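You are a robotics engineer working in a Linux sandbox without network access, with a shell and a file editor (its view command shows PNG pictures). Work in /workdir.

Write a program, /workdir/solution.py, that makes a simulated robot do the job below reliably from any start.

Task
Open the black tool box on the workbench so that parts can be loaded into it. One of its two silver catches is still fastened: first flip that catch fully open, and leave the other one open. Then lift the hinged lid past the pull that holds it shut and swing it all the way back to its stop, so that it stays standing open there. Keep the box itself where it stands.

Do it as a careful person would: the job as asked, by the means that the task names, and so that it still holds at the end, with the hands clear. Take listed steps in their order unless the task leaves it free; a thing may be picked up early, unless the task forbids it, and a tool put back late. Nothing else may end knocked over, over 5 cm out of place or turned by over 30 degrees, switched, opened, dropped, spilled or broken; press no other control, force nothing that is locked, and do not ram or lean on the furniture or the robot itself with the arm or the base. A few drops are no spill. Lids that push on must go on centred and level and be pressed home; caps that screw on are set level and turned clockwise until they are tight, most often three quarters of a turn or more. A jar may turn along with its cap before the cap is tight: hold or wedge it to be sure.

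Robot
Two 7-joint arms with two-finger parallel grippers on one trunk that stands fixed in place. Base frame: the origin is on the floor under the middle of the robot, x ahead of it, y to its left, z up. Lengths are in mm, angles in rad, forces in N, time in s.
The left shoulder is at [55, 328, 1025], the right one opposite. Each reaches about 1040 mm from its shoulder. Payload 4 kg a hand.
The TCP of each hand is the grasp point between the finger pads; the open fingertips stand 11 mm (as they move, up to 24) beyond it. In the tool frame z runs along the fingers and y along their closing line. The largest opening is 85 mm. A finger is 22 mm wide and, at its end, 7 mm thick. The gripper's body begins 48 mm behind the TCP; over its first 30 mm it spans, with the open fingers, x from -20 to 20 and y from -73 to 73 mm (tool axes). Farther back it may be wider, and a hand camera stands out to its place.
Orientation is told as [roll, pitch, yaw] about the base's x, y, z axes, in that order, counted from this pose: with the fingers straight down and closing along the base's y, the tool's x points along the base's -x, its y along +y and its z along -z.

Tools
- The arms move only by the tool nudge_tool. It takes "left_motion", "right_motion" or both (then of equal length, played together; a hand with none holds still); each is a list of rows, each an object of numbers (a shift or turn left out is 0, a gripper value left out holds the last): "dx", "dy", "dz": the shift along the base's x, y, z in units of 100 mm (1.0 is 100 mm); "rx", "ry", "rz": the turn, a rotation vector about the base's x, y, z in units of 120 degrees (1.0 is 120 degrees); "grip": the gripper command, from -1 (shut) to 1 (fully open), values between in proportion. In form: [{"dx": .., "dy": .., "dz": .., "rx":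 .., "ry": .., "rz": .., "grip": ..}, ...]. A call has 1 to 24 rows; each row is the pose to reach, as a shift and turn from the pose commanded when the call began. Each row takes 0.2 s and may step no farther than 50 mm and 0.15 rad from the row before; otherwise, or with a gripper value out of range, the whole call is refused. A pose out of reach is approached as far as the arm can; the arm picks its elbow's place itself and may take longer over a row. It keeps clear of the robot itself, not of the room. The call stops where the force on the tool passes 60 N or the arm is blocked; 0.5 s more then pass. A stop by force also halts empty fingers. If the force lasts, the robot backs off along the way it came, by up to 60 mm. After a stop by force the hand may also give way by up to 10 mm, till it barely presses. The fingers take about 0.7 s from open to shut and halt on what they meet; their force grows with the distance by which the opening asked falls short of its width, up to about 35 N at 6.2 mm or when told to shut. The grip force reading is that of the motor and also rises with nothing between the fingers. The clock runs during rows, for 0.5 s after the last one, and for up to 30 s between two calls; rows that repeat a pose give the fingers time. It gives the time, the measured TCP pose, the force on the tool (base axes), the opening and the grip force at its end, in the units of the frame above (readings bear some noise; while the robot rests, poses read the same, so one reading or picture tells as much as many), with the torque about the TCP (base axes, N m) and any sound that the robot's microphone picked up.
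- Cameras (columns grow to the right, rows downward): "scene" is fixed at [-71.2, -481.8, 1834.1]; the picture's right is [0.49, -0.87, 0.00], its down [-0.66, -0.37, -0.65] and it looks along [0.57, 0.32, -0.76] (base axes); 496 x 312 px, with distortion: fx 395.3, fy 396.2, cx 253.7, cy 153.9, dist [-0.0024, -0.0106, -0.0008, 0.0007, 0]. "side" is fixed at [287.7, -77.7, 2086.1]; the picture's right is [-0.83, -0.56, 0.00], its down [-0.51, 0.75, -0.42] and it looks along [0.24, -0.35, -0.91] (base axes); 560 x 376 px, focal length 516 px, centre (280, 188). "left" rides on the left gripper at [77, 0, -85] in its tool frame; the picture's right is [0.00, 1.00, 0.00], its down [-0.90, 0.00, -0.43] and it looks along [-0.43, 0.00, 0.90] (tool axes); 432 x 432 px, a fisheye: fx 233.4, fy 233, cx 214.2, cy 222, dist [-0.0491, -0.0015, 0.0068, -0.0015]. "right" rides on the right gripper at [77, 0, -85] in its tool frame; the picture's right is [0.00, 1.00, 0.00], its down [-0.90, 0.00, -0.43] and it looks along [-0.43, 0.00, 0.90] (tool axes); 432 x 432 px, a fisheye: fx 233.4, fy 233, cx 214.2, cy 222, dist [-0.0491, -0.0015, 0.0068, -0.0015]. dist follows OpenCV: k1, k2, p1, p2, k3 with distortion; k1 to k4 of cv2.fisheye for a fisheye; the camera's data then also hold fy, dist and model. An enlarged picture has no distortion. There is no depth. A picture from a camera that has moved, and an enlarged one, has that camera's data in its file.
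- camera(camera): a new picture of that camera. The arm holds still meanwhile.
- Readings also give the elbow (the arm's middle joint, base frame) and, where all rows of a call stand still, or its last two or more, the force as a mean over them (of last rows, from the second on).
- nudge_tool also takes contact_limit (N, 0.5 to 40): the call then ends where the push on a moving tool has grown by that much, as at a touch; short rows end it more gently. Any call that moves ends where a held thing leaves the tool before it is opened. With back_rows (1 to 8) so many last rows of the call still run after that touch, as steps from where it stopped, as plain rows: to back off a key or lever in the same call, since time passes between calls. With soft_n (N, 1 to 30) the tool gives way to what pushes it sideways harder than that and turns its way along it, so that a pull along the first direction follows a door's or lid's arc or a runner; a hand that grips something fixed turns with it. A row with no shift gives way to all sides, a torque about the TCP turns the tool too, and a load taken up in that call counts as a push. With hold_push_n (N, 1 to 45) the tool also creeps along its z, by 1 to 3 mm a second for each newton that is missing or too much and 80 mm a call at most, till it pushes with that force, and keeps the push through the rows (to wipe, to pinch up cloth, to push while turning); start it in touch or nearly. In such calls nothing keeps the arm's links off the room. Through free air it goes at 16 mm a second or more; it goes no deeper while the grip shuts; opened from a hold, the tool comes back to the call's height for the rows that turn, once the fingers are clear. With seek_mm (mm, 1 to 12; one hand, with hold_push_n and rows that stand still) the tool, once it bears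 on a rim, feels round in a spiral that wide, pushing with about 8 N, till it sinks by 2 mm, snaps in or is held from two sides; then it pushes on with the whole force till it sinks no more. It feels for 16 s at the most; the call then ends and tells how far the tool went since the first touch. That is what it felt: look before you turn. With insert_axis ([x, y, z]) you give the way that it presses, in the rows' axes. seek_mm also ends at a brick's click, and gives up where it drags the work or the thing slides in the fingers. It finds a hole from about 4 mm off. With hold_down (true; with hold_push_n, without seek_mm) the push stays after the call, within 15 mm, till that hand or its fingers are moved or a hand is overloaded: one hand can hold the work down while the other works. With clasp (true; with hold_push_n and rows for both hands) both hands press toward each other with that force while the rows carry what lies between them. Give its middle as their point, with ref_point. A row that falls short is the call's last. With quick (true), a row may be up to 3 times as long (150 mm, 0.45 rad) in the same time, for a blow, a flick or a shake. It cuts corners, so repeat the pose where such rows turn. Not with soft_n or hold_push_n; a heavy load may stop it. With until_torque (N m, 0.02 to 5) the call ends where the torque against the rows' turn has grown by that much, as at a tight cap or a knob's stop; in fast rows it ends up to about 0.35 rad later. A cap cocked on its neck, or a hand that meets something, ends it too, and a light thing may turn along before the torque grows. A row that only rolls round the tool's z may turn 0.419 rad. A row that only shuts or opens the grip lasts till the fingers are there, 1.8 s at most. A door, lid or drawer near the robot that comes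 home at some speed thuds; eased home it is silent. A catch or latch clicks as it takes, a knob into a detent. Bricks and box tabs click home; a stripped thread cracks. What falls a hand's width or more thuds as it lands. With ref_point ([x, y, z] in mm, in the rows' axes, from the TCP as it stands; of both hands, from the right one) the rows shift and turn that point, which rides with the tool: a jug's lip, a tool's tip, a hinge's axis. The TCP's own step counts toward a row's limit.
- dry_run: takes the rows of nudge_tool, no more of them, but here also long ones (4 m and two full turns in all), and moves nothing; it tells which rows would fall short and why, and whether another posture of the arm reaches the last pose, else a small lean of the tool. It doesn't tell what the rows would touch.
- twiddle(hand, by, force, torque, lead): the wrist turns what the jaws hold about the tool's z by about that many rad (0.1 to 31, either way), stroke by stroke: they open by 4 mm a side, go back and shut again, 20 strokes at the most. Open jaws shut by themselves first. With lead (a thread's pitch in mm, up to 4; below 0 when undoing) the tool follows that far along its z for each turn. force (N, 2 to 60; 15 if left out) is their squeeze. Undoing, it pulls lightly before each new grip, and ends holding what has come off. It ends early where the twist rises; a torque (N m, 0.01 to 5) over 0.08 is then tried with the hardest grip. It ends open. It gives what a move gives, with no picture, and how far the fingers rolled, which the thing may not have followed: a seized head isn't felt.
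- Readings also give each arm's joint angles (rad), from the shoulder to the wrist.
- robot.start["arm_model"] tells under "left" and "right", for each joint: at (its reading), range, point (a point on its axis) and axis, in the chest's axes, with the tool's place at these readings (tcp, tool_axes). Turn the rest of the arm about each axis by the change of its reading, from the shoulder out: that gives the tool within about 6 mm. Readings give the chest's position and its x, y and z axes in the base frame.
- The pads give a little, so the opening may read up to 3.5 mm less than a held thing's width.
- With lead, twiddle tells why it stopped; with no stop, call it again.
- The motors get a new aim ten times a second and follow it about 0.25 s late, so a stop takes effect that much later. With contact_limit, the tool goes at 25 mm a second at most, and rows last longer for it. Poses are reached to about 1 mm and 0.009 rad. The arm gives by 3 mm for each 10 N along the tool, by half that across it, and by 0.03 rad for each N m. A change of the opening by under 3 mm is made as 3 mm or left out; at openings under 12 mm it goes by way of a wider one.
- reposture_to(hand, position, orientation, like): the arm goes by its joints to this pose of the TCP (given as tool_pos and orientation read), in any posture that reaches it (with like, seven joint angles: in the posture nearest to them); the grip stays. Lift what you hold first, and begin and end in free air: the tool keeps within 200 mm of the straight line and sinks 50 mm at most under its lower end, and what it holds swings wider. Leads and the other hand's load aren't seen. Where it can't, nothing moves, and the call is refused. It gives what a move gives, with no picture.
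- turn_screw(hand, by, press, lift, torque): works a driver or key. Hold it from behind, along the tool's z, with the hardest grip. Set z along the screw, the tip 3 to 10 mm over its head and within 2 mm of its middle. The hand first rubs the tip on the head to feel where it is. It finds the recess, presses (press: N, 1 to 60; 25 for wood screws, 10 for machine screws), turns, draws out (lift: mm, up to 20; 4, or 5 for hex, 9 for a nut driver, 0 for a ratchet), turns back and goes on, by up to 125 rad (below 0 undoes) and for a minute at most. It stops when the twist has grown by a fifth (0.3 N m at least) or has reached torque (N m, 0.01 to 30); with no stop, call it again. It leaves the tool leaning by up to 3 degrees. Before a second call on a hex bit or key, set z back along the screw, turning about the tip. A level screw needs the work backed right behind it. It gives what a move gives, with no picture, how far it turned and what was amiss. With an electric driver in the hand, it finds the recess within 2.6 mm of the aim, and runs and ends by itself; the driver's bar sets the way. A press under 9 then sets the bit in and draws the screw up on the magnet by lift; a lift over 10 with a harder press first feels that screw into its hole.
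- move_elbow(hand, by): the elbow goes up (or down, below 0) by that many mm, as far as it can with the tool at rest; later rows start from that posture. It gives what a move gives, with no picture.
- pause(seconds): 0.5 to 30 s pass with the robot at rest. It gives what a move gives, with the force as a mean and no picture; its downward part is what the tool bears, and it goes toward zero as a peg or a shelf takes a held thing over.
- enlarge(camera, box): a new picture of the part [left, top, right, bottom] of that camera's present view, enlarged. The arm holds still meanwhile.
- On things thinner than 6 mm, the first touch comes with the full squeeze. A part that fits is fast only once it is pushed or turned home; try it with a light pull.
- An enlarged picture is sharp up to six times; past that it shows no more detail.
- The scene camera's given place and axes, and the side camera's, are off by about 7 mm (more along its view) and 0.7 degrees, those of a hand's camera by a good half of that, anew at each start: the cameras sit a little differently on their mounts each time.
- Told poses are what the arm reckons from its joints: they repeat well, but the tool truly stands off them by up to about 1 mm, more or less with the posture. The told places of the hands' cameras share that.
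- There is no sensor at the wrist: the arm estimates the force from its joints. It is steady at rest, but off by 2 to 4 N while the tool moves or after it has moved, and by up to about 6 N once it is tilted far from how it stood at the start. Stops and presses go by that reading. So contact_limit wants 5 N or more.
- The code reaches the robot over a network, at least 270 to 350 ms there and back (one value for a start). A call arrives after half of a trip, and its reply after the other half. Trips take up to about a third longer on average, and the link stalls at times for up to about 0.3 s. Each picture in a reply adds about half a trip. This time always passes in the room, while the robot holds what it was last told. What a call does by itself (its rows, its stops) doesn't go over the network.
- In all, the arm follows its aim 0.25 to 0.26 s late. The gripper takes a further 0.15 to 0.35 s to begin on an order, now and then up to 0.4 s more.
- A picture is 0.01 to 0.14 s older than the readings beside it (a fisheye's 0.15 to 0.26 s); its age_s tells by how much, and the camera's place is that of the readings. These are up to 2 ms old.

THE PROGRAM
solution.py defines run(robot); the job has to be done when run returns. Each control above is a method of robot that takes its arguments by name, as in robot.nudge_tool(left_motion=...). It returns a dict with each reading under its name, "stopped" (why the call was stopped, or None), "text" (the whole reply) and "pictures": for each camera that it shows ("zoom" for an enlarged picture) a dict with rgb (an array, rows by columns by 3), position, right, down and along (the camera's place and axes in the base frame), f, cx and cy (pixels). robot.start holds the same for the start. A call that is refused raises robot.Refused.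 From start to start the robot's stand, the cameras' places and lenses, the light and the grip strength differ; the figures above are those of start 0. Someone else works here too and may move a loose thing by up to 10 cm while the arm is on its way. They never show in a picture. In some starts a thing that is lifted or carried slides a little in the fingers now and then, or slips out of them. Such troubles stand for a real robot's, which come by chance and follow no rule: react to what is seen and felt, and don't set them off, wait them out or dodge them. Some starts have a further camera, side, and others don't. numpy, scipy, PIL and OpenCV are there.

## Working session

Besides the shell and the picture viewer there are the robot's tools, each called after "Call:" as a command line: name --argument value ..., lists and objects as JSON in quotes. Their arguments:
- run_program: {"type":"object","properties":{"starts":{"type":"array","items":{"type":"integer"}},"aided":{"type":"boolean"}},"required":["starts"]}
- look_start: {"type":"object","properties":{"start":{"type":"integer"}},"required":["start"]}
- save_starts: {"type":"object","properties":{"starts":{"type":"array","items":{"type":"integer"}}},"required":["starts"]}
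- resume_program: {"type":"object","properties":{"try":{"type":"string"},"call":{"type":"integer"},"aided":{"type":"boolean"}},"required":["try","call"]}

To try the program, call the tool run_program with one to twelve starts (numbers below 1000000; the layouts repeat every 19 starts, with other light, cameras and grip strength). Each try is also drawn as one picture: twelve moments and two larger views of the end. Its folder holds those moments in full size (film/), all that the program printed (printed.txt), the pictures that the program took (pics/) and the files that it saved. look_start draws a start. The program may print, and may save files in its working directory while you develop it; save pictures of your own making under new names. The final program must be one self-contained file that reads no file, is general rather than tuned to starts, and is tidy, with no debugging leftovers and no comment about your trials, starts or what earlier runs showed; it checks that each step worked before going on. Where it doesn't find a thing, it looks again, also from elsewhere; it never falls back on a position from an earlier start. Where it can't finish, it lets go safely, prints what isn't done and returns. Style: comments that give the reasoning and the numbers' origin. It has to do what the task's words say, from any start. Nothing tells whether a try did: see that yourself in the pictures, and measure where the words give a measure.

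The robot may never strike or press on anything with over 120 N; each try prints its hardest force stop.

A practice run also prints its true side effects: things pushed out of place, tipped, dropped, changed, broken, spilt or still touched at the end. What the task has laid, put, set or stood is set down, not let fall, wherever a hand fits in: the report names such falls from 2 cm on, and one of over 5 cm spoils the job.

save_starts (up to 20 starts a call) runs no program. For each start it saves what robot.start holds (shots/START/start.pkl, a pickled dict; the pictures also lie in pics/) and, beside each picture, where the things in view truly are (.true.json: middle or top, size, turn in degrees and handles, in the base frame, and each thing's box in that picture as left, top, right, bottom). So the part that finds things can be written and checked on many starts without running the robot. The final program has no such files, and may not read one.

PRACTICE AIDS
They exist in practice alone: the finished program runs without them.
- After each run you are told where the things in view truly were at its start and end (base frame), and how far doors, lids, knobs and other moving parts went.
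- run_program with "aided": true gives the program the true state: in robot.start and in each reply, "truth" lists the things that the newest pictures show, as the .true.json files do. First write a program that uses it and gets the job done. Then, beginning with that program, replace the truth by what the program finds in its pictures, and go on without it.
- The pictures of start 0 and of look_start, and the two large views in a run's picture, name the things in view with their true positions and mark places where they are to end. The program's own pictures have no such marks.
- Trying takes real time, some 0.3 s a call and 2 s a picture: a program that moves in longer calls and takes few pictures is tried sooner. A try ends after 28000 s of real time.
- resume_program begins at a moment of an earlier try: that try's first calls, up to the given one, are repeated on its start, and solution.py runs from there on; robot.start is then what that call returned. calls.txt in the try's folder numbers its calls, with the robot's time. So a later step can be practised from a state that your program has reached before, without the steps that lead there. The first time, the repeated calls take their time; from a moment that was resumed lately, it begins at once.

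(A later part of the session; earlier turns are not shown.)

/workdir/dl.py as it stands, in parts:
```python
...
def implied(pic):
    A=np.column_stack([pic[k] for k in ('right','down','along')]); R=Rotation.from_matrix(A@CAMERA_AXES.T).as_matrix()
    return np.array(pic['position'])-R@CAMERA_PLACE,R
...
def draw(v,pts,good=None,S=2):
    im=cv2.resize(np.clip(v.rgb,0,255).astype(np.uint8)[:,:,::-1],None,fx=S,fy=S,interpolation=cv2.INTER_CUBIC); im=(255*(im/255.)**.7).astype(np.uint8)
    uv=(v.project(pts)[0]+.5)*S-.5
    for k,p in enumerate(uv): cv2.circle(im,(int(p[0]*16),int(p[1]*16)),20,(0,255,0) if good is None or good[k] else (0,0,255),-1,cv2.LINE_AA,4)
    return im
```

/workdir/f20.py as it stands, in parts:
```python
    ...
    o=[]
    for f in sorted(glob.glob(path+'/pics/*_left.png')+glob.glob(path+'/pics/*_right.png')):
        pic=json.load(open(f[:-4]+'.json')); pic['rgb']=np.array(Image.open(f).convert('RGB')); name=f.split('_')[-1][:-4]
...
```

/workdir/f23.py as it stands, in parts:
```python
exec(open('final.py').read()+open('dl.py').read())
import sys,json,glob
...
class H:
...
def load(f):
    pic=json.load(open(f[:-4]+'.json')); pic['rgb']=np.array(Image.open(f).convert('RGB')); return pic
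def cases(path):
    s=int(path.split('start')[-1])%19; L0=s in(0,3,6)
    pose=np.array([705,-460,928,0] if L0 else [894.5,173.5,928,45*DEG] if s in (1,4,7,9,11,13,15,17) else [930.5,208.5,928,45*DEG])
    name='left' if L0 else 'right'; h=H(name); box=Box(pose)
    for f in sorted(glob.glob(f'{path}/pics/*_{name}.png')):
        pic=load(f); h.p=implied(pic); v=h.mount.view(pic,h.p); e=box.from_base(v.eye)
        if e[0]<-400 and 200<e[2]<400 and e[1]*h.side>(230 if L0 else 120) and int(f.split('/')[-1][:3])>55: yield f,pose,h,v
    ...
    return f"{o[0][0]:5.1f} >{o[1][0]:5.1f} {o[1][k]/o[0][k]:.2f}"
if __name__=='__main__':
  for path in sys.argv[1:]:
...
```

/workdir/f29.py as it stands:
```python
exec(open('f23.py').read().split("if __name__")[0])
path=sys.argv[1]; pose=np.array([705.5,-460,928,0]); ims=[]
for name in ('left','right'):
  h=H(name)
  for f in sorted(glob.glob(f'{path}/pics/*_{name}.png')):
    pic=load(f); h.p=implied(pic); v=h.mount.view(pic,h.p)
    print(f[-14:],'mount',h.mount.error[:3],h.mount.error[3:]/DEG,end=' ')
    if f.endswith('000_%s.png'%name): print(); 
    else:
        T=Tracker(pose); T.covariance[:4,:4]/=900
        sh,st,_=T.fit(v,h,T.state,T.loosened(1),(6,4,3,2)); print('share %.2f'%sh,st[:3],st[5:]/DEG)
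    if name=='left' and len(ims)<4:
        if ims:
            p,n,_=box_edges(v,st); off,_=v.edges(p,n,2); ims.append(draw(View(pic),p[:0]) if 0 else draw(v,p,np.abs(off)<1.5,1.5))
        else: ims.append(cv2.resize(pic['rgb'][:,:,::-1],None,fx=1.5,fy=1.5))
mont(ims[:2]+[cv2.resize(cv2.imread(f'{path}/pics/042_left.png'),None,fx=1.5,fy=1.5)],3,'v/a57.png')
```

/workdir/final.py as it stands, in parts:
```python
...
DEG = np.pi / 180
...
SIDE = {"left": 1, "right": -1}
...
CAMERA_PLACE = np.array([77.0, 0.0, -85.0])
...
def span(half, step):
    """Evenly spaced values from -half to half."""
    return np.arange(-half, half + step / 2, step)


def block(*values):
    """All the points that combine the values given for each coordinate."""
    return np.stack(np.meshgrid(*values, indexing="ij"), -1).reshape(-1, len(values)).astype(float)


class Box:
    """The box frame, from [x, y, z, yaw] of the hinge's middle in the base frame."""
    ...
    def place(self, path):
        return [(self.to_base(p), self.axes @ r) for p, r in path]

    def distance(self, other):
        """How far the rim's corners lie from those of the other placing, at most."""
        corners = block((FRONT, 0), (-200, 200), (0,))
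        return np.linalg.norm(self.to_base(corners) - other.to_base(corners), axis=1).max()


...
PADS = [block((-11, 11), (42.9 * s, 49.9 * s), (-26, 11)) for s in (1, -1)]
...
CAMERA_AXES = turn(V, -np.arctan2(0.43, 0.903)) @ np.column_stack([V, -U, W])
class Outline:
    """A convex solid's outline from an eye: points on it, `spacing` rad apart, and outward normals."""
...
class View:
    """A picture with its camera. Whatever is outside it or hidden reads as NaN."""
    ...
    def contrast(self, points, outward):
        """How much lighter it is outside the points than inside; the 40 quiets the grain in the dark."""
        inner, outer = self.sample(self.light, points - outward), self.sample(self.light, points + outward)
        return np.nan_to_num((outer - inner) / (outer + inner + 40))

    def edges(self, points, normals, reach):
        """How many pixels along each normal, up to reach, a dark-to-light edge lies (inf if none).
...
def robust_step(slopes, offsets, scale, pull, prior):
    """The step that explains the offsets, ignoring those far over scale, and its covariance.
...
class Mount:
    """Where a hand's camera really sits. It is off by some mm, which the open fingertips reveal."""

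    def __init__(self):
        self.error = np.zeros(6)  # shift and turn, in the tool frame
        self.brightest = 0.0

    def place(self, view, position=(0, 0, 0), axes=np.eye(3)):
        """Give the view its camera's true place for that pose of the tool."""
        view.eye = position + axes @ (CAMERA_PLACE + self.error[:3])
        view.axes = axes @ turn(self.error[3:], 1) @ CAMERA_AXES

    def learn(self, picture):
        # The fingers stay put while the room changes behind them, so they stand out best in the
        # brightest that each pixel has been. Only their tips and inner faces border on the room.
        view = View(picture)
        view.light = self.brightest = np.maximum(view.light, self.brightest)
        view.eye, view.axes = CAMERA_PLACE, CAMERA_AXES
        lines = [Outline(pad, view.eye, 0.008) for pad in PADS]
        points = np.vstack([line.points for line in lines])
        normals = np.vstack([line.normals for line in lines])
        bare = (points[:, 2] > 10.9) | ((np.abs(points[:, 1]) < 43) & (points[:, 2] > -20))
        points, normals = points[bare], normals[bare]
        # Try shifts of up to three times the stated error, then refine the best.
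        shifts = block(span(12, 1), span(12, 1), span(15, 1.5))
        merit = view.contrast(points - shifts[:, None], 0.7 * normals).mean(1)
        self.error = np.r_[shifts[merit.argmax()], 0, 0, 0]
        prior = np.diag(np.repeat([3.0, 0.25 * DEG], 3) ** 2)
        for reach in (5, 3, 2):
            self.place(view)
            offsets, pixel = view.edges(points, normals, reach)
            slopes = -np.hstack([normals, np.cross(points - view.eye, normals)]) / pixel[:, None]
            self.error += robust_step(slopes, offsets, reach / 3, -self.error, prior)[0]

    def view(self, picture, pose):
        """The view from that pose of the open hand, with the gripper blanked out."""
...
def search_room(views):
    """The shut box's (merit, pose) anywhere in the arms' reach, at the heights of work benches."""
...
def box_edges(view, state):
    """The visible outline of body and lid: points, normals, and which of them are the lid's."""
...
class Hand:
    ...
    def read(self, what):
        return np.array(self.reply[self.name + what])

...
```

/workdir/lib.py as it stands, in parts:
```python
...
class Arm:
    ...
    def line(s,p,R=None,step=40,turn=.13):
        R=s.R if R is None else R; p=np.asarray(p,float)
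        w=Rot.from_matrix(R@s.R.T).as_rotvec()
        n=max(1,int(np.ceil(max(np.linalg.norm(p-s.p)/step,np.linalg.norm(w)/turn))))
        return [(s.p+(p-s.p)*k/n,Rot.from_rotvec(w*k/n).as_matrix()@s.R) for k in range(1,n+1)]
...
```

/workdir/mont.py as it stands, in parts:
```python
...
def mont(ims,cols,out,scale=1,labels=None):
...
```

View /workdir/v/a57.png

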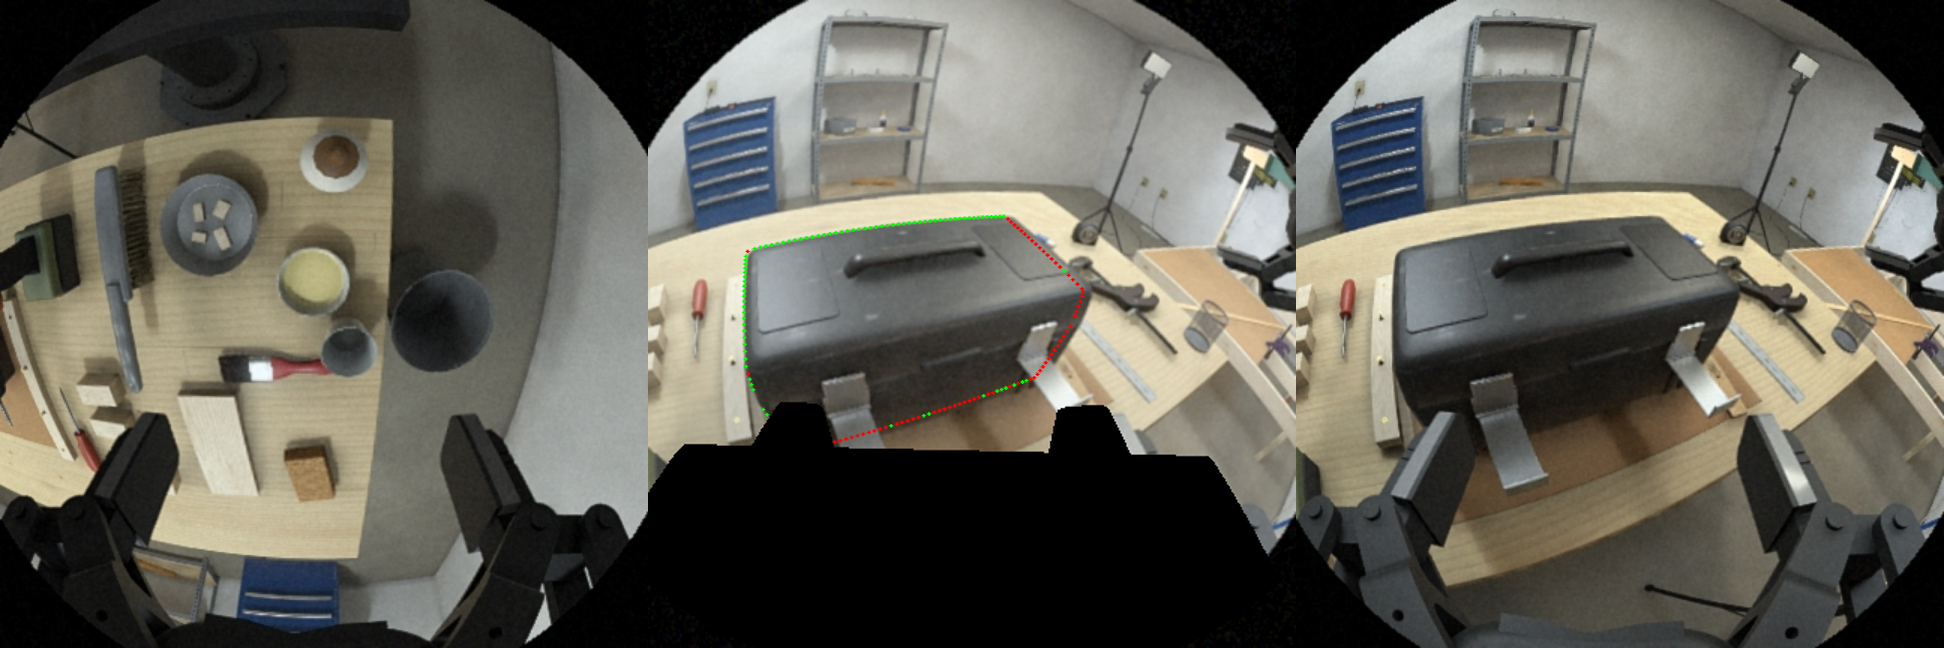

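```bash
cd /workdir && cat > f30.py <<'E'
exec(open('f23.py').read().split("if __name__")[0])
path=sys.argv[1]; name=sys.argv[2]; pose=np.array([705.5,-460,928,0,0]); ims=[]
h=H(name)
fs=sorted(glob.glob(f'{path}/pics/*_{name}.png'))
print(json.load(open(fs[0][:-4]+'.json'))); print(json.load(open(fs[1][:-4]+'.json')))
for f in fs[:2]:
    pic=load(f); h.p=implied(pic); v=h.mount.view(pic,h.p)
def padpts():
    lines = [Outline(pad, CAMERA_PLACE, 0.008) for pad in PADS]
    points = np.vstack([line.points for line in lines]); normals = np.vstack([line.normals for line in lines])
    bare = (points[:, 2] > 10.9) | ((np.abs(points[:, 1]) < 43) & (points[:, 2] > -20))
    return points[bare], normals[bare]
P,N=padpts()
vf=View(pic); vf.light=h.mount.brightest; h.mount.place(vf)
off,_=vf.edges(P,N,2); print('fingers',np.mean(np.abs(off)<1),np.sqrt(np.mean(off[np.isfinite(off)]**2)))
ims.append(draw(vf,P,np.abs(off)<1,4)[900:1500])
# free fit of the mount on box + fingers
M=h.mount; e0=M.error.copy(); pos,ax=h.p
for reach in (10,8,6,5,4,3,2,2,2):
    M.place(v,pos,ax); p,n,_=box_edges(v,pose); o1,px=v.edges(p,n,reach)
    pt=(p-pos)@ax; nt=n@ax; eye=CAMERA_PLACE+M.error[:3]
    s1=-np.hstack([nt,np.cross(pt-eye,nt)])/px[:,None]
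    M.place(vf); o2,px2=vf.edges(P,N,reach); s2=-np.hstack([N,np.cross(P-vf.eye,N)])/px2[:,None]
    M.error+=robust_step(np.vstack([s1,s2]),np.r_[o1,o2],reach/2.5,-M.error,np.diag(np.repeat([10.,3*DEG],3)**2))[0]
    print(M.error[:3],M.error[3:]/DEG,'box %.2f fingers %.2f'%(np.mean(np.abs(o1)<1.5),np.mean(np.abs(o2)<1)))
ims.append(draw(vf,P,np.abs(o2)<1,4)[900:1500])
mont(ims,1,'v/a57.png')
E
python3 f30.py runs/027_start57 left 2>&1 | grep -v Warn
```

```text
{'position': [422.5, 334.7, 1213.2], 'right': [0.0008, 1.0, 0.0005], 'down': [0.9014, -0.0009, 0.433], 'along': [0.433, 0.0, -0.9014], 'f': 233.4, 'cx': 214.2, 'cy': 222.0, 'fy': 233.0, 'dist': [-0.0491, -0.0015, 0.0068, -0.0015], 'model': 'fisheye', 'age_s': 0.232}
{'position': [291.4, -310.6, 1204.7], 'right': [-0.4619, -0.8671, 0.1864], 'down': [-0.682, 0.2129, -0.6997], 'along': [0.567, -0.4504, -0.6897], 'f': 233.4, 'cx': 214.2, 'cy': 222.0, 'fy': 233.0, 'dist': [-0.0491, -0.0015, 0.0068, -0.0015], 'model': 'fisheye', 'age_s': 0.253}
fingers 0.48936170212765956 0.3871036871073636
[-1.79  7.86 18.61] [0.42 0.12 0.18] box 0.24 fingers 0.49
[-5.03  5.58 20.19] [0.25 0.38 0.33] box 0.80 fingers 0.24
[-5.38  5.36 19.62] [0.15 0.42 0.43] box 0.83 fingers 0.50
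[-5.56  5.36 19.5 ] [0.15 0.44 0.44] box 0.84 fingers 0.80
[-5.75  5.4  19.27] [0.13 0.46 0.47] box 0.85 fingers 0.80
[-5.82  5.36 19.15] [0.12 0.47 0.46] box 0.83 fingers 0.79
[-5.8   5.38 19.16] [0.12 0.46 0.46] box 0.83 fingers 0.79
[-5.81  5.37 19.16] [0.12 0.47 0.46] box 0.83 fingers 0.79
[-5.81  5.35 19.14] [0.12 0.47 0.45] box 0.83 fingers 0.79
```

View /workdir/v/a57.png

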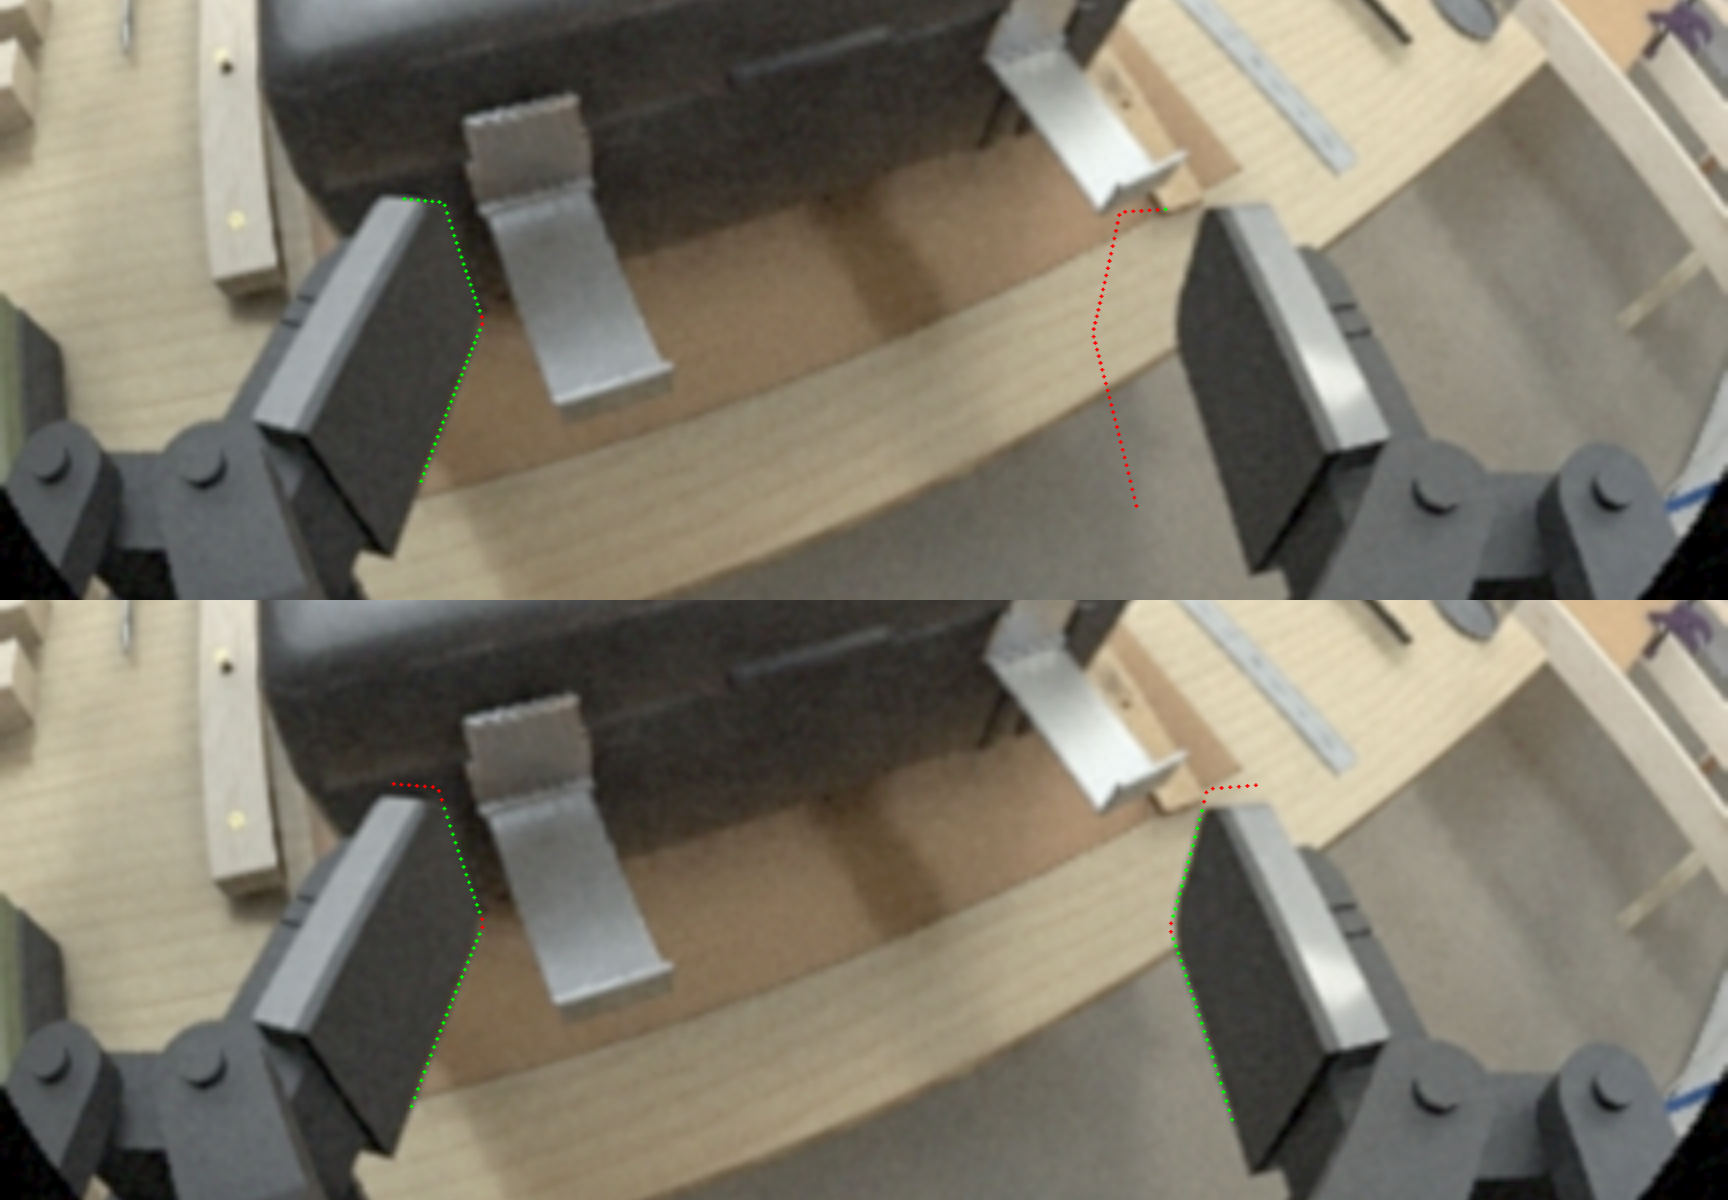

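```bash
cd /workdir && ls shots | tr '\n' ' '; echo; ls runs | sed 's/.*start//' | sort -n | uniq | tr '\n' ' '; ls shots/$(ls shots | head -1) shots/$(ls shots | head -1)/pics
```

```text
0 1 10 11 12 13 14 15 16 17 18 2 3 4 5 6 7 8 9 
0 1 2 3 4 5 6 7 8 19 20 21 22 23 24 25 26 27 28 29 30 31 32 33 38 41 44 48 57 60 63 79 82 85 120 137 shots/0:
pics
start.pkl

shots/0/pics:
000_left.json
000_left.png
000_left.true.json
000_right.json
000_right.png
000_right.true.json
000_scene.json
000_scene.png
000_scene.true.json
000_side.json
000_side.png
000_side.true.json
```

Call:
save_starts --starts '[1000,1001,1002,1003,1004,1005,1006,1007,1008,1009,1010,1011,1012,1013,1014,1015,1016,1017,1018,1019]'

```text
shots/1000: start.pkl, pics/000_scene.true.json, pics/000_right.true.json, pics/000_left.true.json, pics/000_side.true.json
shots/1001: start.pkl, pics/000_scene.true.json, pics/000_right.true.json, pics/000_left.true.json, pics/000_side.true.json
shots/1002: start.pkl, pics/000_scene.true.json, pics/000_right.true.json, pics/000_left.true.json, pics/000_side.true.json
shots/1003: start.pkl, pics/000_scene.true.json, pics/000_right.true.json, pics/000_left.true.json, pics/000_side.true.json
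shots/1004: start.pkl, pics/000_scene.true.json, pics/000_right.true.json, pics/000_left.true.json, pics/000_side.true.json
shots/1005: start.pkl, pics/000_scene.true.json, pics/000_right.true.json, pics/000_left.true.json, pics/000_side.true.json
shots/1006: start.pkl, pics/000_scene.true.json, pics/000_right.true.json, pics/000_left.true.json, pics/000_side.true.json
shots/1007: start.pkl, pics/000_scene.true.json, pics/000_right.true.json, pics/000_left.true.json, pics/000_side.true.json
shots/1008: start.pkl, pics/000_scene.true.json, pics/000_right.true.json, pics/000_left.true.json, pics/000_side.true.json
shots/1009: start.pkl, pics/000_scene.true.json, pics/000_right.true.json, pics/000_left.true.json, pics/000_side.true.json
shots/1010: start.pkl, pics/000_scene.true.json, pics/000_right.true.json, pics/000_left.true.json, pics/000_side.true.json
shots/1011: start.pkl, pics/000_scene.true.json, pics/000_right.true.json, pics/000_left.true.json, pics/000_side.true.json
shots/1012: start.pkl, pics/000_scene.true.json, pics/000_right.true.json, pics/000_left.true.json, pics/000_side.true.json
shots/1013: start.pkl, pics/000_scene.true.json, pics/000_right.true.json, pics/000_left.true.json, pics/000_side.true.json
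shots/1014: start.pkl, pics/000_scene.true.json, pics/000_right.true.json, pics/000_left.true.json, pics/000_side.true.json
shots/1015: start.pkl, pics/000_scene.true.json, pics/000_right.true.json, pics/000_left.true.json, pics/000_side.true.json
shots/1016: start.pkl, pics/000_scene.true.json, pics/000_right.true.json, pics/000_left.true.json, pics/000_side.true.json
shots/1017: start.pkl, pics/000_scene.true.json, pics/000_right.true.json, pics/000_left.true.json, pics/000_side.true.json
shots/1018: start.pkl, pics/000_scene.true.json, pics/000_right.true.json, pics/000_left.true.json, pics/000_side.true.json
shots/1019: start.pkl, pics/000_scene.true.json, pics/000_right.true.json, pics/000_left.true.json, pics/000_side.true.json
```

Call:
save_starts --starts '[1020,1021,1022,1023,1024,1025,1026,1027,1028,1029,1030,1031,1032,1033,1034,1035,1036,1037,1038,1039]'

```text
shots/1020: start.pkl, pics/000_scene.true.json, pics/000_right.true.json, pics/000_left.true.json, pics/000_side.true.json
shots/1021: start.pkl, pics/000_scene.true.json, pics/000_right.true.json, pics/000_left.true.json, pics/000_side.true.json
shots/1022: start.pkl, pics/000_scene.true.json, pics/000_right.true.json, pics/000_left.true.json, pics/000_side.true.json
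shots/1023: start.pkl, pics/000_scene.true.json, pics/000_right.true.json, pics/000_left.true.json, pics/000_side.true.json
shots/1024: start.pkl, pics/000_scene.true.json, pics/000_right.true.json, pics/000_left.true.json, pics/000_side.true.json
shots/1025: start.pkl, pics/000_scene.true.json, pics/000_right.true.json, pics/000_left.true.json, pics/000_side.true.json
shots/1026: start.pkl, pics/000_scene.true.json, pics/000_right.true.json, pics/000_left.true.json, pics/000_side.true.json
shots/1027: start.pkl, pics/000_scene.true.json, pics/000_right.true.json, pics/000_left.true.json, pics/000_side.true.json
shots/1028: start.pkl, pics/000_scene.true.json, pics/000_right.true.json, pics/000_left.true.json, pics/000_side.true.json
shots/1029: start.pkl, pics/000_scene.true.json, pics/000_right.true.json, pics/000_left.true.json, pics/000_side.true.json
shots/1030: start.pkl, pics/000_scene.true.json, pics/000_right.true.json, pics/000_left.true.json, pics/000_side.true.json
shots/1031: start.pkl, pics/000_scene.true.json, pics/000_right.true.json, pics/000_left.true.json, pics/000_side.true.json
shots/1032: start.pkl, pics/000_scene.true.json, pics/000_right.true.json, pics/000_left.true.json, pics/000_side.true.json
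shots/1033: start.pkl, pics/000_scene.true.json, pics/000_right.true.json, pics/000_left.true.json, pics/000_side.true.json
shots/1034: start.pkl, pics/000_scene.true.json, pics/000_right.true.json, pics/000_left.true.json, pics/000_side.true.json
shots/1035: start.pkl, pics/000_scene.true.json, pics/000_right.true.json, pics/000_left.true.json, pics/000_side.true.json
shots/1036: start.pkl, pics/000_scene.true.json, pics/000_right.true.json, pics/000_left.true.json, pics/000_side.true.json
shots/1037: start.pkl, pics/000_scene.true.json, pics/000_right.true.json, pics/000_left.true.json, pics/000_side.true.json
shots/1038: start.pkl, pics/000_scene.true.json, pics/000_right.true.json, pics/000_left.true.json, pics/000_side.true.json
shots/1039: start.pkl, pics/000_scene.true.json, pics/000_right.true.json, pics/000_left.true.json, pics/000_side.true.json
```

Call:
save_starts --starts '[1040,1041,1042,1043,1044,1045,1046,1047,1048,1049,1050,1051,1052,1053,1054,1055,1056,1057,1058,1059]'

```text
shots/1040: start.pkl, pics/000_scene.true.json, pics/000_right.true.json, pics/000_left.true.json, pics/000_side.true.json
shots/1041: start.pkl, pics/000_scene.true.json, pics/000_right.true.json, pics/000_left.true.json, pics/000_side.true.json
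shots/1042: start.pkl, pics/000_scene.true.json, pics/000_right.true.json, pics/000_left.true.json, pics/000_side.true.json
shots/1043: start.pkl, pics/000_scene.true.json, pics/000_right.true.json, pics/000_left.true.json, pics/000_side.true.json
shots/1044: start.pkl, pics/000_scene.true.json, pics/000_right.true.json, pics/000_left.true.json, pics/000_side.true.json
shots/1045: start.pkl, pics/000_scene.true.json, pics/000_right.true.json, pics/000_left.true.json, pics/000_side.true.json
shots/1046: start.pkl, pics/000_scene.true.json, pics/000_right.true.json, pics/000_left.true.json, pics/000_side.true.json
shots/1047: start.pkl, pics/000_scene.true.json, pics/000_right.true.json, pics/000_left.true.json, pics/000_side.true.json
shots/1048: start.pkl, pics/000_scene.true.json, pics/000_right.true.json, pics/000_left.true.json, pics/000_side.true.json
shots/1049: start.pkl, pics/000_scene.true.json, pics/000_right.true.json, pics/000_left.true.json, pics/000_side.true.json
shots/1050: start.pkl, pics/000_scene.true.json, pics/000_right.true.json, pics/000_left.true.json, pics/000_side.true.json
shots/1051: start.pkl, pics/000_scene.true.json, pics/000_right.true.json, pics/000_left.true.json, pics/000_side.true.json
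shots/1052: start.pkl, pics/000_scene.true.json, pics/000_right.true.json, pics/000_left.true.json, pics/000_side.true.json
shots/1053: start.pkl, pics/000_scene.true.json, pics/000_right.true.json, pics/000_left.true.json, pics/000_side.true.json
shots/1054: start.pkl, pics/000_scene.true.json, pics/000_right.true.json, pics/000_left.true.json, pics/000_side.true.json
shots/1055: start.pkl, pics/000_scene.true.json, pics/000_right.true.json, pics/000_left.true.json, pics/000_side.true.json
shots/1056: start.pkl, pics/000_scene.true.json, pics/000_right.true.json, pics/000_left.true.json, pics/000_side.true.json
shots/1057: start.pkl, pics/000_scene.true.json, pics/000_right.true.json, pics/000_left.true.json, pics/000_side.true.json
shots/1058: start.pkl, pics/000_scene.true.json, pics/000_right.true.json, pics/000_left.true.json, pics/000_side.true.json
shots/1059: start.pkl, pics/000_scene.true.json, pics/000_right.true.json, pics/000_left.true.json, pics/000_side.true.json
```

```bash
cd /workdir && cat > f31.py <<'E'
exec(open('f23.py').read().split("if __name__")[0])
from multiprocessing import Pool
import time,os
def padpts():
    lines = [Outline(pad, CAMERA_PLACE, 0.008) for pad in PADS]
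    points = np.vstack([line.points for line in lines]); normals = np.vstack([line.normals for line in lines])
    bare = (points[:, 2] > 10.9) | ((np.abs(points[:, 1]) < 43) & (points[:, 2] > -20))
    return points[bare], normals[bare]
P,N=padpts()
def learn(pics,shifts,margin,sig):
    view=View(pics[0]); view.light=np.max([View(p).light for p in pics],0)
    view.eye, view.axes = CAMERA_PLACE, CAMERA_AXES
    merit=np.concatenate([view.contrast(P-s[:,None],margin*N).mean(1) for s in np.array_split(shifts,1+len(shifts)//20000)])
    M=Mount(); M.error=np.r_[shifts[merit.argmax()],0,0,0]
    prior=np.zeros((6,6)); prior[:3,:3]=CAMERA_AXES@np.diag(np.square(sig))@CAMERA_AXES.T; prior[3:,3:]=np.eye(3)*(.25*DEG)**2
    for reach in (5,3,2):
        M.place(view); off,px=view.edges(P,N,reach)
        sl=-np.hstack([N,np.cross(P-view.eye,N)])/px[:,None]
        M.error+=robust_step(sl,off,reach/3,-M.error,prior)[0]
    M.place(view); off,_=view.edges(P,N,2)
    return M.error,np.mean(np.abs(off)<1)
FINE=block(span(18,1),span(18,1),span(36,1.5))@CAMERA_AXES.T
def sources():
    S={}
    for d in sorted(glob.glob('shots/*')): S[int(d[6:])]=d
    for d in sorted(glob.glob('runs/*')):
        if os.path.exists(d+'/pics/000_left.png') and len(glob.glob(d+'/pics/*_left.png'))>2: S[int(d.split('start')[1])]=d
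    return S
def one(a):
    s,d,name=a
    fs=sorted(glob.glob(f'{d}/pics/*_{name}.png'))[:2]
    e,sh=learn([load(f) for f in fs],FINE,.7,(4,4,8))
    return s,name,len(fs),e,sh
if __name__=='__main__':
    jobs=[(s,d,n) for s,d in sorted(sources().items()) for n in SIDE]
    with Pool(2) as Q: R=Q.map(one,jobs)
    pickle.dump(R,open('f31.pkl','wb'))
    E=np.array([r[3][:3]@CAMERA_AXES for r in R]); sh=np.array([r[4] for r in R])
    print(len(R),'mean',E[sh>.7].mean(0),'std',E[sh>.7].std(0),'max',np.abs(E[sh>.7]).max(0)); print('shares',np.percentile(sh,[0,2,5,10,50,90]))
    for r,e in zip(R,E):
        if r[4]<.8 or np.abs(e/[9,9,15]).max()>1: print(r[0],r[1],r[2],e,'%.2f'%r[4])
E
time OMP_NUM_THREADS=1 timeout 570 python3 f31.py 2>&1 | grep -v Warn
```

```text
212 mean [ 0.03  0.19 -0.02] std [2.2  2.33 4.58] max [ 5.98  5.34 19.99]
shares [0.47 0.53 0.55 0.56 0.81 0.84]
3 right 2 [ 1.08  0.02 -0.97] 0.77
4 left 2 [ 3.45  3.3  12.05] 0.80
6 right 2 [ 2.01  1.38 -2.68] 0.77
7 right 2 [-0.41 -1.73  5.52] 0.71
9 right 1 [-5.77 -3.   -2.92] 0.54
10 right 1 [-0.75 -1.86  1.2 ] 0.63
11 right 1 [ 1.54 -0.38 -0.99] 0.63
12 left 1 [-0.12 -3.74 -1.37] 0.70
12 right 1 [ 9.03 -5.13  4.65] 0.56
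13 left 1 [-5.67 -2.56  6.59] 0.78
13 right 1 [ 0.79 -2.93  1.54] 0.55
14 right 1 [ 0.37 -2.31 -3.45] 0.62
15 right 1 [ 1.38  1.93 -2.24] 0.66
16 right 1 [ 3.36 -1.33  9.88] 0.56
17 right 1 [ 4.69 -4.22  0.59] 0.57
18 right 1 [ 0.35 -0.27 -2.93] 0.55
29 left 2 [ 1.85  3.39 -0.65] 0.80
33 left 2 [0.21 3.04 3.24] 0.80
41 right 2 [-0.98 -1.78  1.37] 0.77
57 left 2 [ 4.43 -3.65 19.99] 0.79
57 right 2 [-0.21 -3.49  4.39] 0.77
63 right 2 [-1.46 -0.72 -2.7 ] 0.80
79 right 2 [-0.71  2.   -1.19] 0.78
1000 right 1 [ 1.69 -0.11  7.55] 0.50
1001 left 1 [-3.3  -2.66  4.31] 0.80
1001 right 1 [ 0.64 -0.71 -0.64] 0.61
1002 right 1 [ 6.33 -2.33 -3.36] 0.66
1003 right 1 [-3.8   3.83  8.87] 0.63
1004 left 1 [0.67 1.07 0.86] 0.80
1004 right 1 [ 0.32 -1.33  5.74] 0.56
1005 right 1 [2.53 0.53 2.04] 0.60
1006 right 1 [ 1.93 -1.23 -1.74] 0.56
1007 right 1 [ 3.03  0.43 -1.42] 0.76
1008 right 1 [-0.18  2.4   0.72] 0.66
1009 right 1 [ 4.28 -1.68 -0.78] 0.54
1010 right 1 [2.5  0.63 3.17] 0.76
1011 right 1 [ 6.72 -3.89 -8.97] 0.56
1012 left 1 [0.79 1.6  4.97] 0.78
1012 right 1 [ 0.61 -0.27 -2.4 ] 0.64
1013 right 1 [-0.46  0.96  9.29] 0.77
1014 right 1 [-3.5  -1.25 -5.35] 0.64
1015 right 1 [-8.41 -6.28 -4.58] 0.56
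1016 right 1 [-4.64 -1.3   3.03] 0.62
1017 left 1 [ 4.28 -2.32  5.23] 0.80
1017 right 1 [ 3.77 -2.67 -3.41] 0.55
1018 right 1 [2.57 1.44 0.51] 0.63
1019 right 1 [-0.74 -3.36  6.78] 0.62
1020 right 1 [ 0.07  1.14 -0.67] 0.71
1021 left 1 [ 0.88  5.34 -0.74] 0.80
1021 right 1 [ 3.38 -5.11 -9.71] 0.63
1022 right 1 [-2.65 -0.38  2.99] 0.60
1023 right 1 [0.   0.76 1.08] 0.55
1024 right 1 [-10.72   9.63  31.25] 0.51
1025 right 1 [ 4.52 -3.57  0.81] 0.53
1026 left 1 [0.72 2.71 8.55] 0.77
1027 right 1 [-3.32 -3.19 -1.84] 0.53
1028 right 1 [ 4.97  1.73 -1.44] 0.57
1029 right 1 [ 0.89  3.55 -9.48] 0.67
1030 right 1 [-0.19  0.44  0.82] 0.61
1031 right 1 [-0.51  2.96  2.48] 0.56
1032 left 1 [-2.18  0.32 -8.82] 0.78
1032 right 1 [-2.16 -1.43  1.48] 0.74
1033 right 1 [ 1.99 -2.69  4.75] 0.48
1034 right 1 [2.11 0.59 1.68] 0.56
1035 right 1 [-1.04 -2.93 -0.79] 0.56
1036 right 1 [-0.56 -1.59  2.93] 0.53
1037 right 1 [ 3.15 -2.18  1.47] 0.61
1038 right 1 [ 0.14 -1.15  5.35] 0.55
1039 right 1 [-0.11 -0.38  3.21] 0.64
1040 right 1 [-1.85 -0.33 -6.04] 0.59
1041 right 1 [-1.69  0.25 -9.45] 0.56
1042 right 1 [ 0.34 -2.08 -2.7 ] 0.56
1043 right 1 [-9.01  2.16 18.23] 0.47
1044 right 1 [-3.86 -1.58  9.18] 0.63
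1045 left 1 [ 0.07  2.78 -3.49] 0.77
1045 right 1 [-0.01 -0.3  -3.68] 0.76
1046 right 1 [-0.81  1.42 -3.47] 0.67
1047 right 1 [-1.13 -3.78  6.42] 0.61
1048 left 1 [ 0.35 -1.88 -5.7 ] 0.80
1048 right 1 [3.36 0.09 3.04] 0.77
1049 right 1 [ 0.06 -0.28  1.59] 0.54
1050 left 1 [ 0.03 -2.02  1.43] 0.80
1050 right 1 [-1.85  0.63  2.22] 0.67
1051 left 1 [1.74 3.67 4.87] 0.76
1051 right 1 [ 8.4   9.4  23.38] 0.54
1052 right 1 [2.1  1.25 5.64] 0.64
1053 right 1 [4.24 0.15 2.95] 0.56
1054 right 1 [3.47 1.08 6.99] 0.61
1055 right 1 [-0.68  3.27 -3.92] 0.55
1056 right 1 [ 4.9   1.82 -2.25] 0.61
1057 right 1 [-3.2   0.41 -4.87] 0.67
1058 right 1 [-4.11  2.57  0.74] 0.70
1059 right 1 [ 1.36 -5.01 -5.27] 0.64
real	3m26.867s
user	5m50.482s
sys	0m45.199s
```

```bash
cd /workdir && python3 - <<'E'
s=open('final.py').read()
def rep(old,new):
    global s
    assert s.count(old)==1,old
    s=s.replace(old,new)
rep('''    """Where a hand's camera really sits. It is off by some mm, which the open fingertips reveal."""

    def __init__(self):
        self.error = np.zeros(6)  # shift and turn, in the tool frame
''','''    """Where a hand's camera really sits. It is off by some mm, which the open fingertips reveal."""

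    DOUBT = np.array([2.5, 2.5, 5.0])  # by the description, about 4 mm across its view and more along it

    def __init__(self):
        self.error = np.zeros(6)  # shift in the camera's axes, turn in the tool's
''')
rep('''        view.eye = position + axes @ (CAMERA_PLACE + self.error[:3])
''','''        view.eye = position + axes @ (CAMERA_PLACE + CAMERA_AXES @ self.error[:3])
''')
rep('''        # Try shifts of up to three times the stated error, then refine the best.
        shifts = block(span(12, 1), span(12, 1), span(15, 1.5))
        merit = view.contrast(points - shifts[:, None], 0.7 * normals).mean(1)
        self.error = np.r_[shifts[merit.argmax()], 0, 0, 0]
        prior = np.diag(np.repeat([3.0, 0.25 * DEG], 3) ** 2)
''','''        # Try shifts of up to six times the doubt, the smaller the better, then refine the best.
        shifts = block(*[span(6, 0.5)] * 3)
        merit = view.contrast(points - (shifts * self.DOUBT @ CAMERA_AXES.T)[:, None], normals).mean(1)
        best = shifts[np.argmax(merit * (1 - 0.005 * (shifts ** 2).sum(1)))]
        self.error = np.r_[best * self.DOUBT, 0, 0, 0]
        prior = np.diag(np.r_[self.DOUBT, [0.25 * DEG] * 3] ** 2)
''')
rep('''            slopes = -np.hstack([normals, np.cross(points - view.eye, normals)]) / pixel[:, None]
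            self.error += robust_step(slopes, offsets, reach / 3, -self.error, prior)[0]
''','''            slopes = -np.hstack([normals @ CAMERA_AXES, np.cross(points - view.eye, normals)])
            self.error += robust_step(slopes / pixel[:, None], offsets, reach / 3, -self.error, prior)[0]
''')
open('final.py','w').write(s)
E
awk 'length>110' final.py
cat > f32.py <<'E'
exec(open('f31.py').read().split("def one")[0])
REF={(r[0],r[1]):r for r in pickle.load(open('f31.pkl','rb'))}
def one(a):
    s,d,name=a
    fs=sorted(glob.glob(f'{d}/pics/*_{name}.png'))[:2]; M=Mount()
    for f in fs:
        pic=load(f); t=time.process_time(); M.learn(pic); t=time.process_time()-t
    v=View(pic); v.light=M.brightest; M.place(v); off,_=v.edges(P,N,2)
    r=REF[s,name]
    return s,name,len(fs),M.error.copy(),np.mean(np.abs(off)<1),r[3][:3]@CAMERA_AXES,r[4],t
if __name__=='__main__':
    jobs=[(s,d,n) for s,d in sorted(sources().items()) for n in SIDE]
    with Pool(2) as Q: R=Q.map(one,jobs)
    print('time',np.mean([r[-1] for r in R]))
    D=np.array([r[3][:3]-r[5] for r in R if r[2]==2 or r[1]=='left']); print('diff rms',D.std(0),'max',np.abs(D).max(0))
    for r in R:
        if np.abs(r[3][:3]-r[5]).max()>(1 if r[2]==2 or r[1]=='left' else 4) or r[0]==57: print(r[0],r[1],r[2],r[3][:3],r[3][3:]/DEG,'%.2f'%r[4],'ref',r[5],'%.2f'%r[6])
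E
time OMP_NUM_THREADS=1 timeout 570 python3 f32.py 2>&1 | grep -v Warn; python3 f29.py runs/027_start57 2>&1 | grep left
```

```text
time 0.49187999290094336
diff rms [0.08 0.1  0.12] max [0.28 0.5  0.76]
57 left 2 [ 4.32 -3.54 19.87] [-0.09  0.09 -0.02] 0.79 ref [ 4.43 -3.65 19.99] 0.79
57 right 2 [-0.2  -3.36  4.34] [ 0.15  0.06 -0.1 ] 0.78 ref [-0.21 -3.49  4.39] 0.77
1003 right 1 [ 1.65 -1.13 -7.53] [-0.01  0.   -0.05] 0.55 ref [-3.8   3.83  8.87] 0.63
1024 right 1 [-1.59  1.45  4.5 ] [-0.02 -0.02  0.05] 0.64 ref [-10.72   9.63  31.25] 0.51
1043 right 1 [-3.47 -3.01  0.75] [-0.08  0.05  0.17] 0.63 ref [-9.01  2.16 18.23] 0.47
1051 right 1 [-0.52  1.62 -3.46] [ 0.01 -0.05  0.01] 0.69 ref [ 8.4   9.4  23.38] 0.54
s/000_left.png mount [ 4.32 -3.48 19.82] [-0.11  0.09 -0.01] 
s/042_left.png mount [ 4.32 -3.54 19.87] [-0.09  0.09 -0.02] share 0.86 [ 704.98 -460.1   927.68] [0.14 0.32 0.39 0.   0.   0.  ]
s/053_left.png mount [ 4.32 -3.55 19.86] [-0.09  0.09 -0.02] share 0.88 [ 704.85 -459.98  927.75] [0.14 0.33 0.38 0.   0.   0.  ]
s/064_left.png mount [ 4.32 -3.54 19.87] [-0.09  0.09 -0.02] share 0.86 [ 704.9  -459.99  927.77] [0.14 0.3  0.38 0.   0.   0.  ]
s/074_left.png mount [ 4.31 -3.55 19.88] [-0.09  0.09 -0.03] share 0.84 [ 704.83 -459.95  927.8 ] [0.11 0.3  0.38 0.   0.   0.  ]
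real	1m20.477s
user	2m14.537s
sys	0m16.657s
```

```bash
cd /workdir && python3 - <<'E'
s=open('final.py').read()
old="    DOUBT = np.array([2.5, 2.5, 5.0])  # by the description, about 4 mm across its view and more along it\n"
new="    DOUBT = np.array([2.5, 2.5, 5.0])  # per axis, of the stated 4 mm across the view and more along it\n"
assert old in s; open('final.py','w').write(s.replace(old,new))
E
cp final.py solution.py
cat > f33.py <<'E'
exec(open('f23.py').read().split("if __name__")[0])
from multiprocessing import Pool
def one(d):
    s=int(d[6:])%19; L0=s in(0,3,6)
    pose=np.array([705,-460,928,0] if L0 else [894.5,173.5,928,45*DEG] if s in (1,4,7,9,11,13,15,17) else [930.5,208.5,928,45*DEG])
    o=[]
    for cams in (('scene','side'),('scene',)):
        m,p=search_room([View(load(f'{d}/pics/000_{c}.png')) for c in cams])
        o+=[m,Box(p).distance(Box(pose))]
    return d,o
if __name__=='__main__':
    with Pool(2) as Q: R=Q.map(one,sorted(glob.glob('shots/1???')))
    A=np.array([r[1] for r in R]); print(np.percentile(A,[0,10,50,90,100],axis=0))
    for d,o in R:
        if min(o[0],o[2])<0.2 or max(o[1],o[3])>70: print(d,np.array(o))
E
time OMP_NUM_THREADS=1 timeout 570 python3 f33.py 2>&1 | grep -v Warn
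```

```text
[[ 0.21  4.55  0.3   8.01]
 [ 0.25  7.92  0.32 13.26]
 [ 0.3  14.53  0.34 26.83]
 [ 0.34 30.81  0.38 42.1 ]
 [ 0.35 45.67  0.42 58.9 ]]
real	5m7.240s
user	8m6.691s
sys	0m45.438s
```

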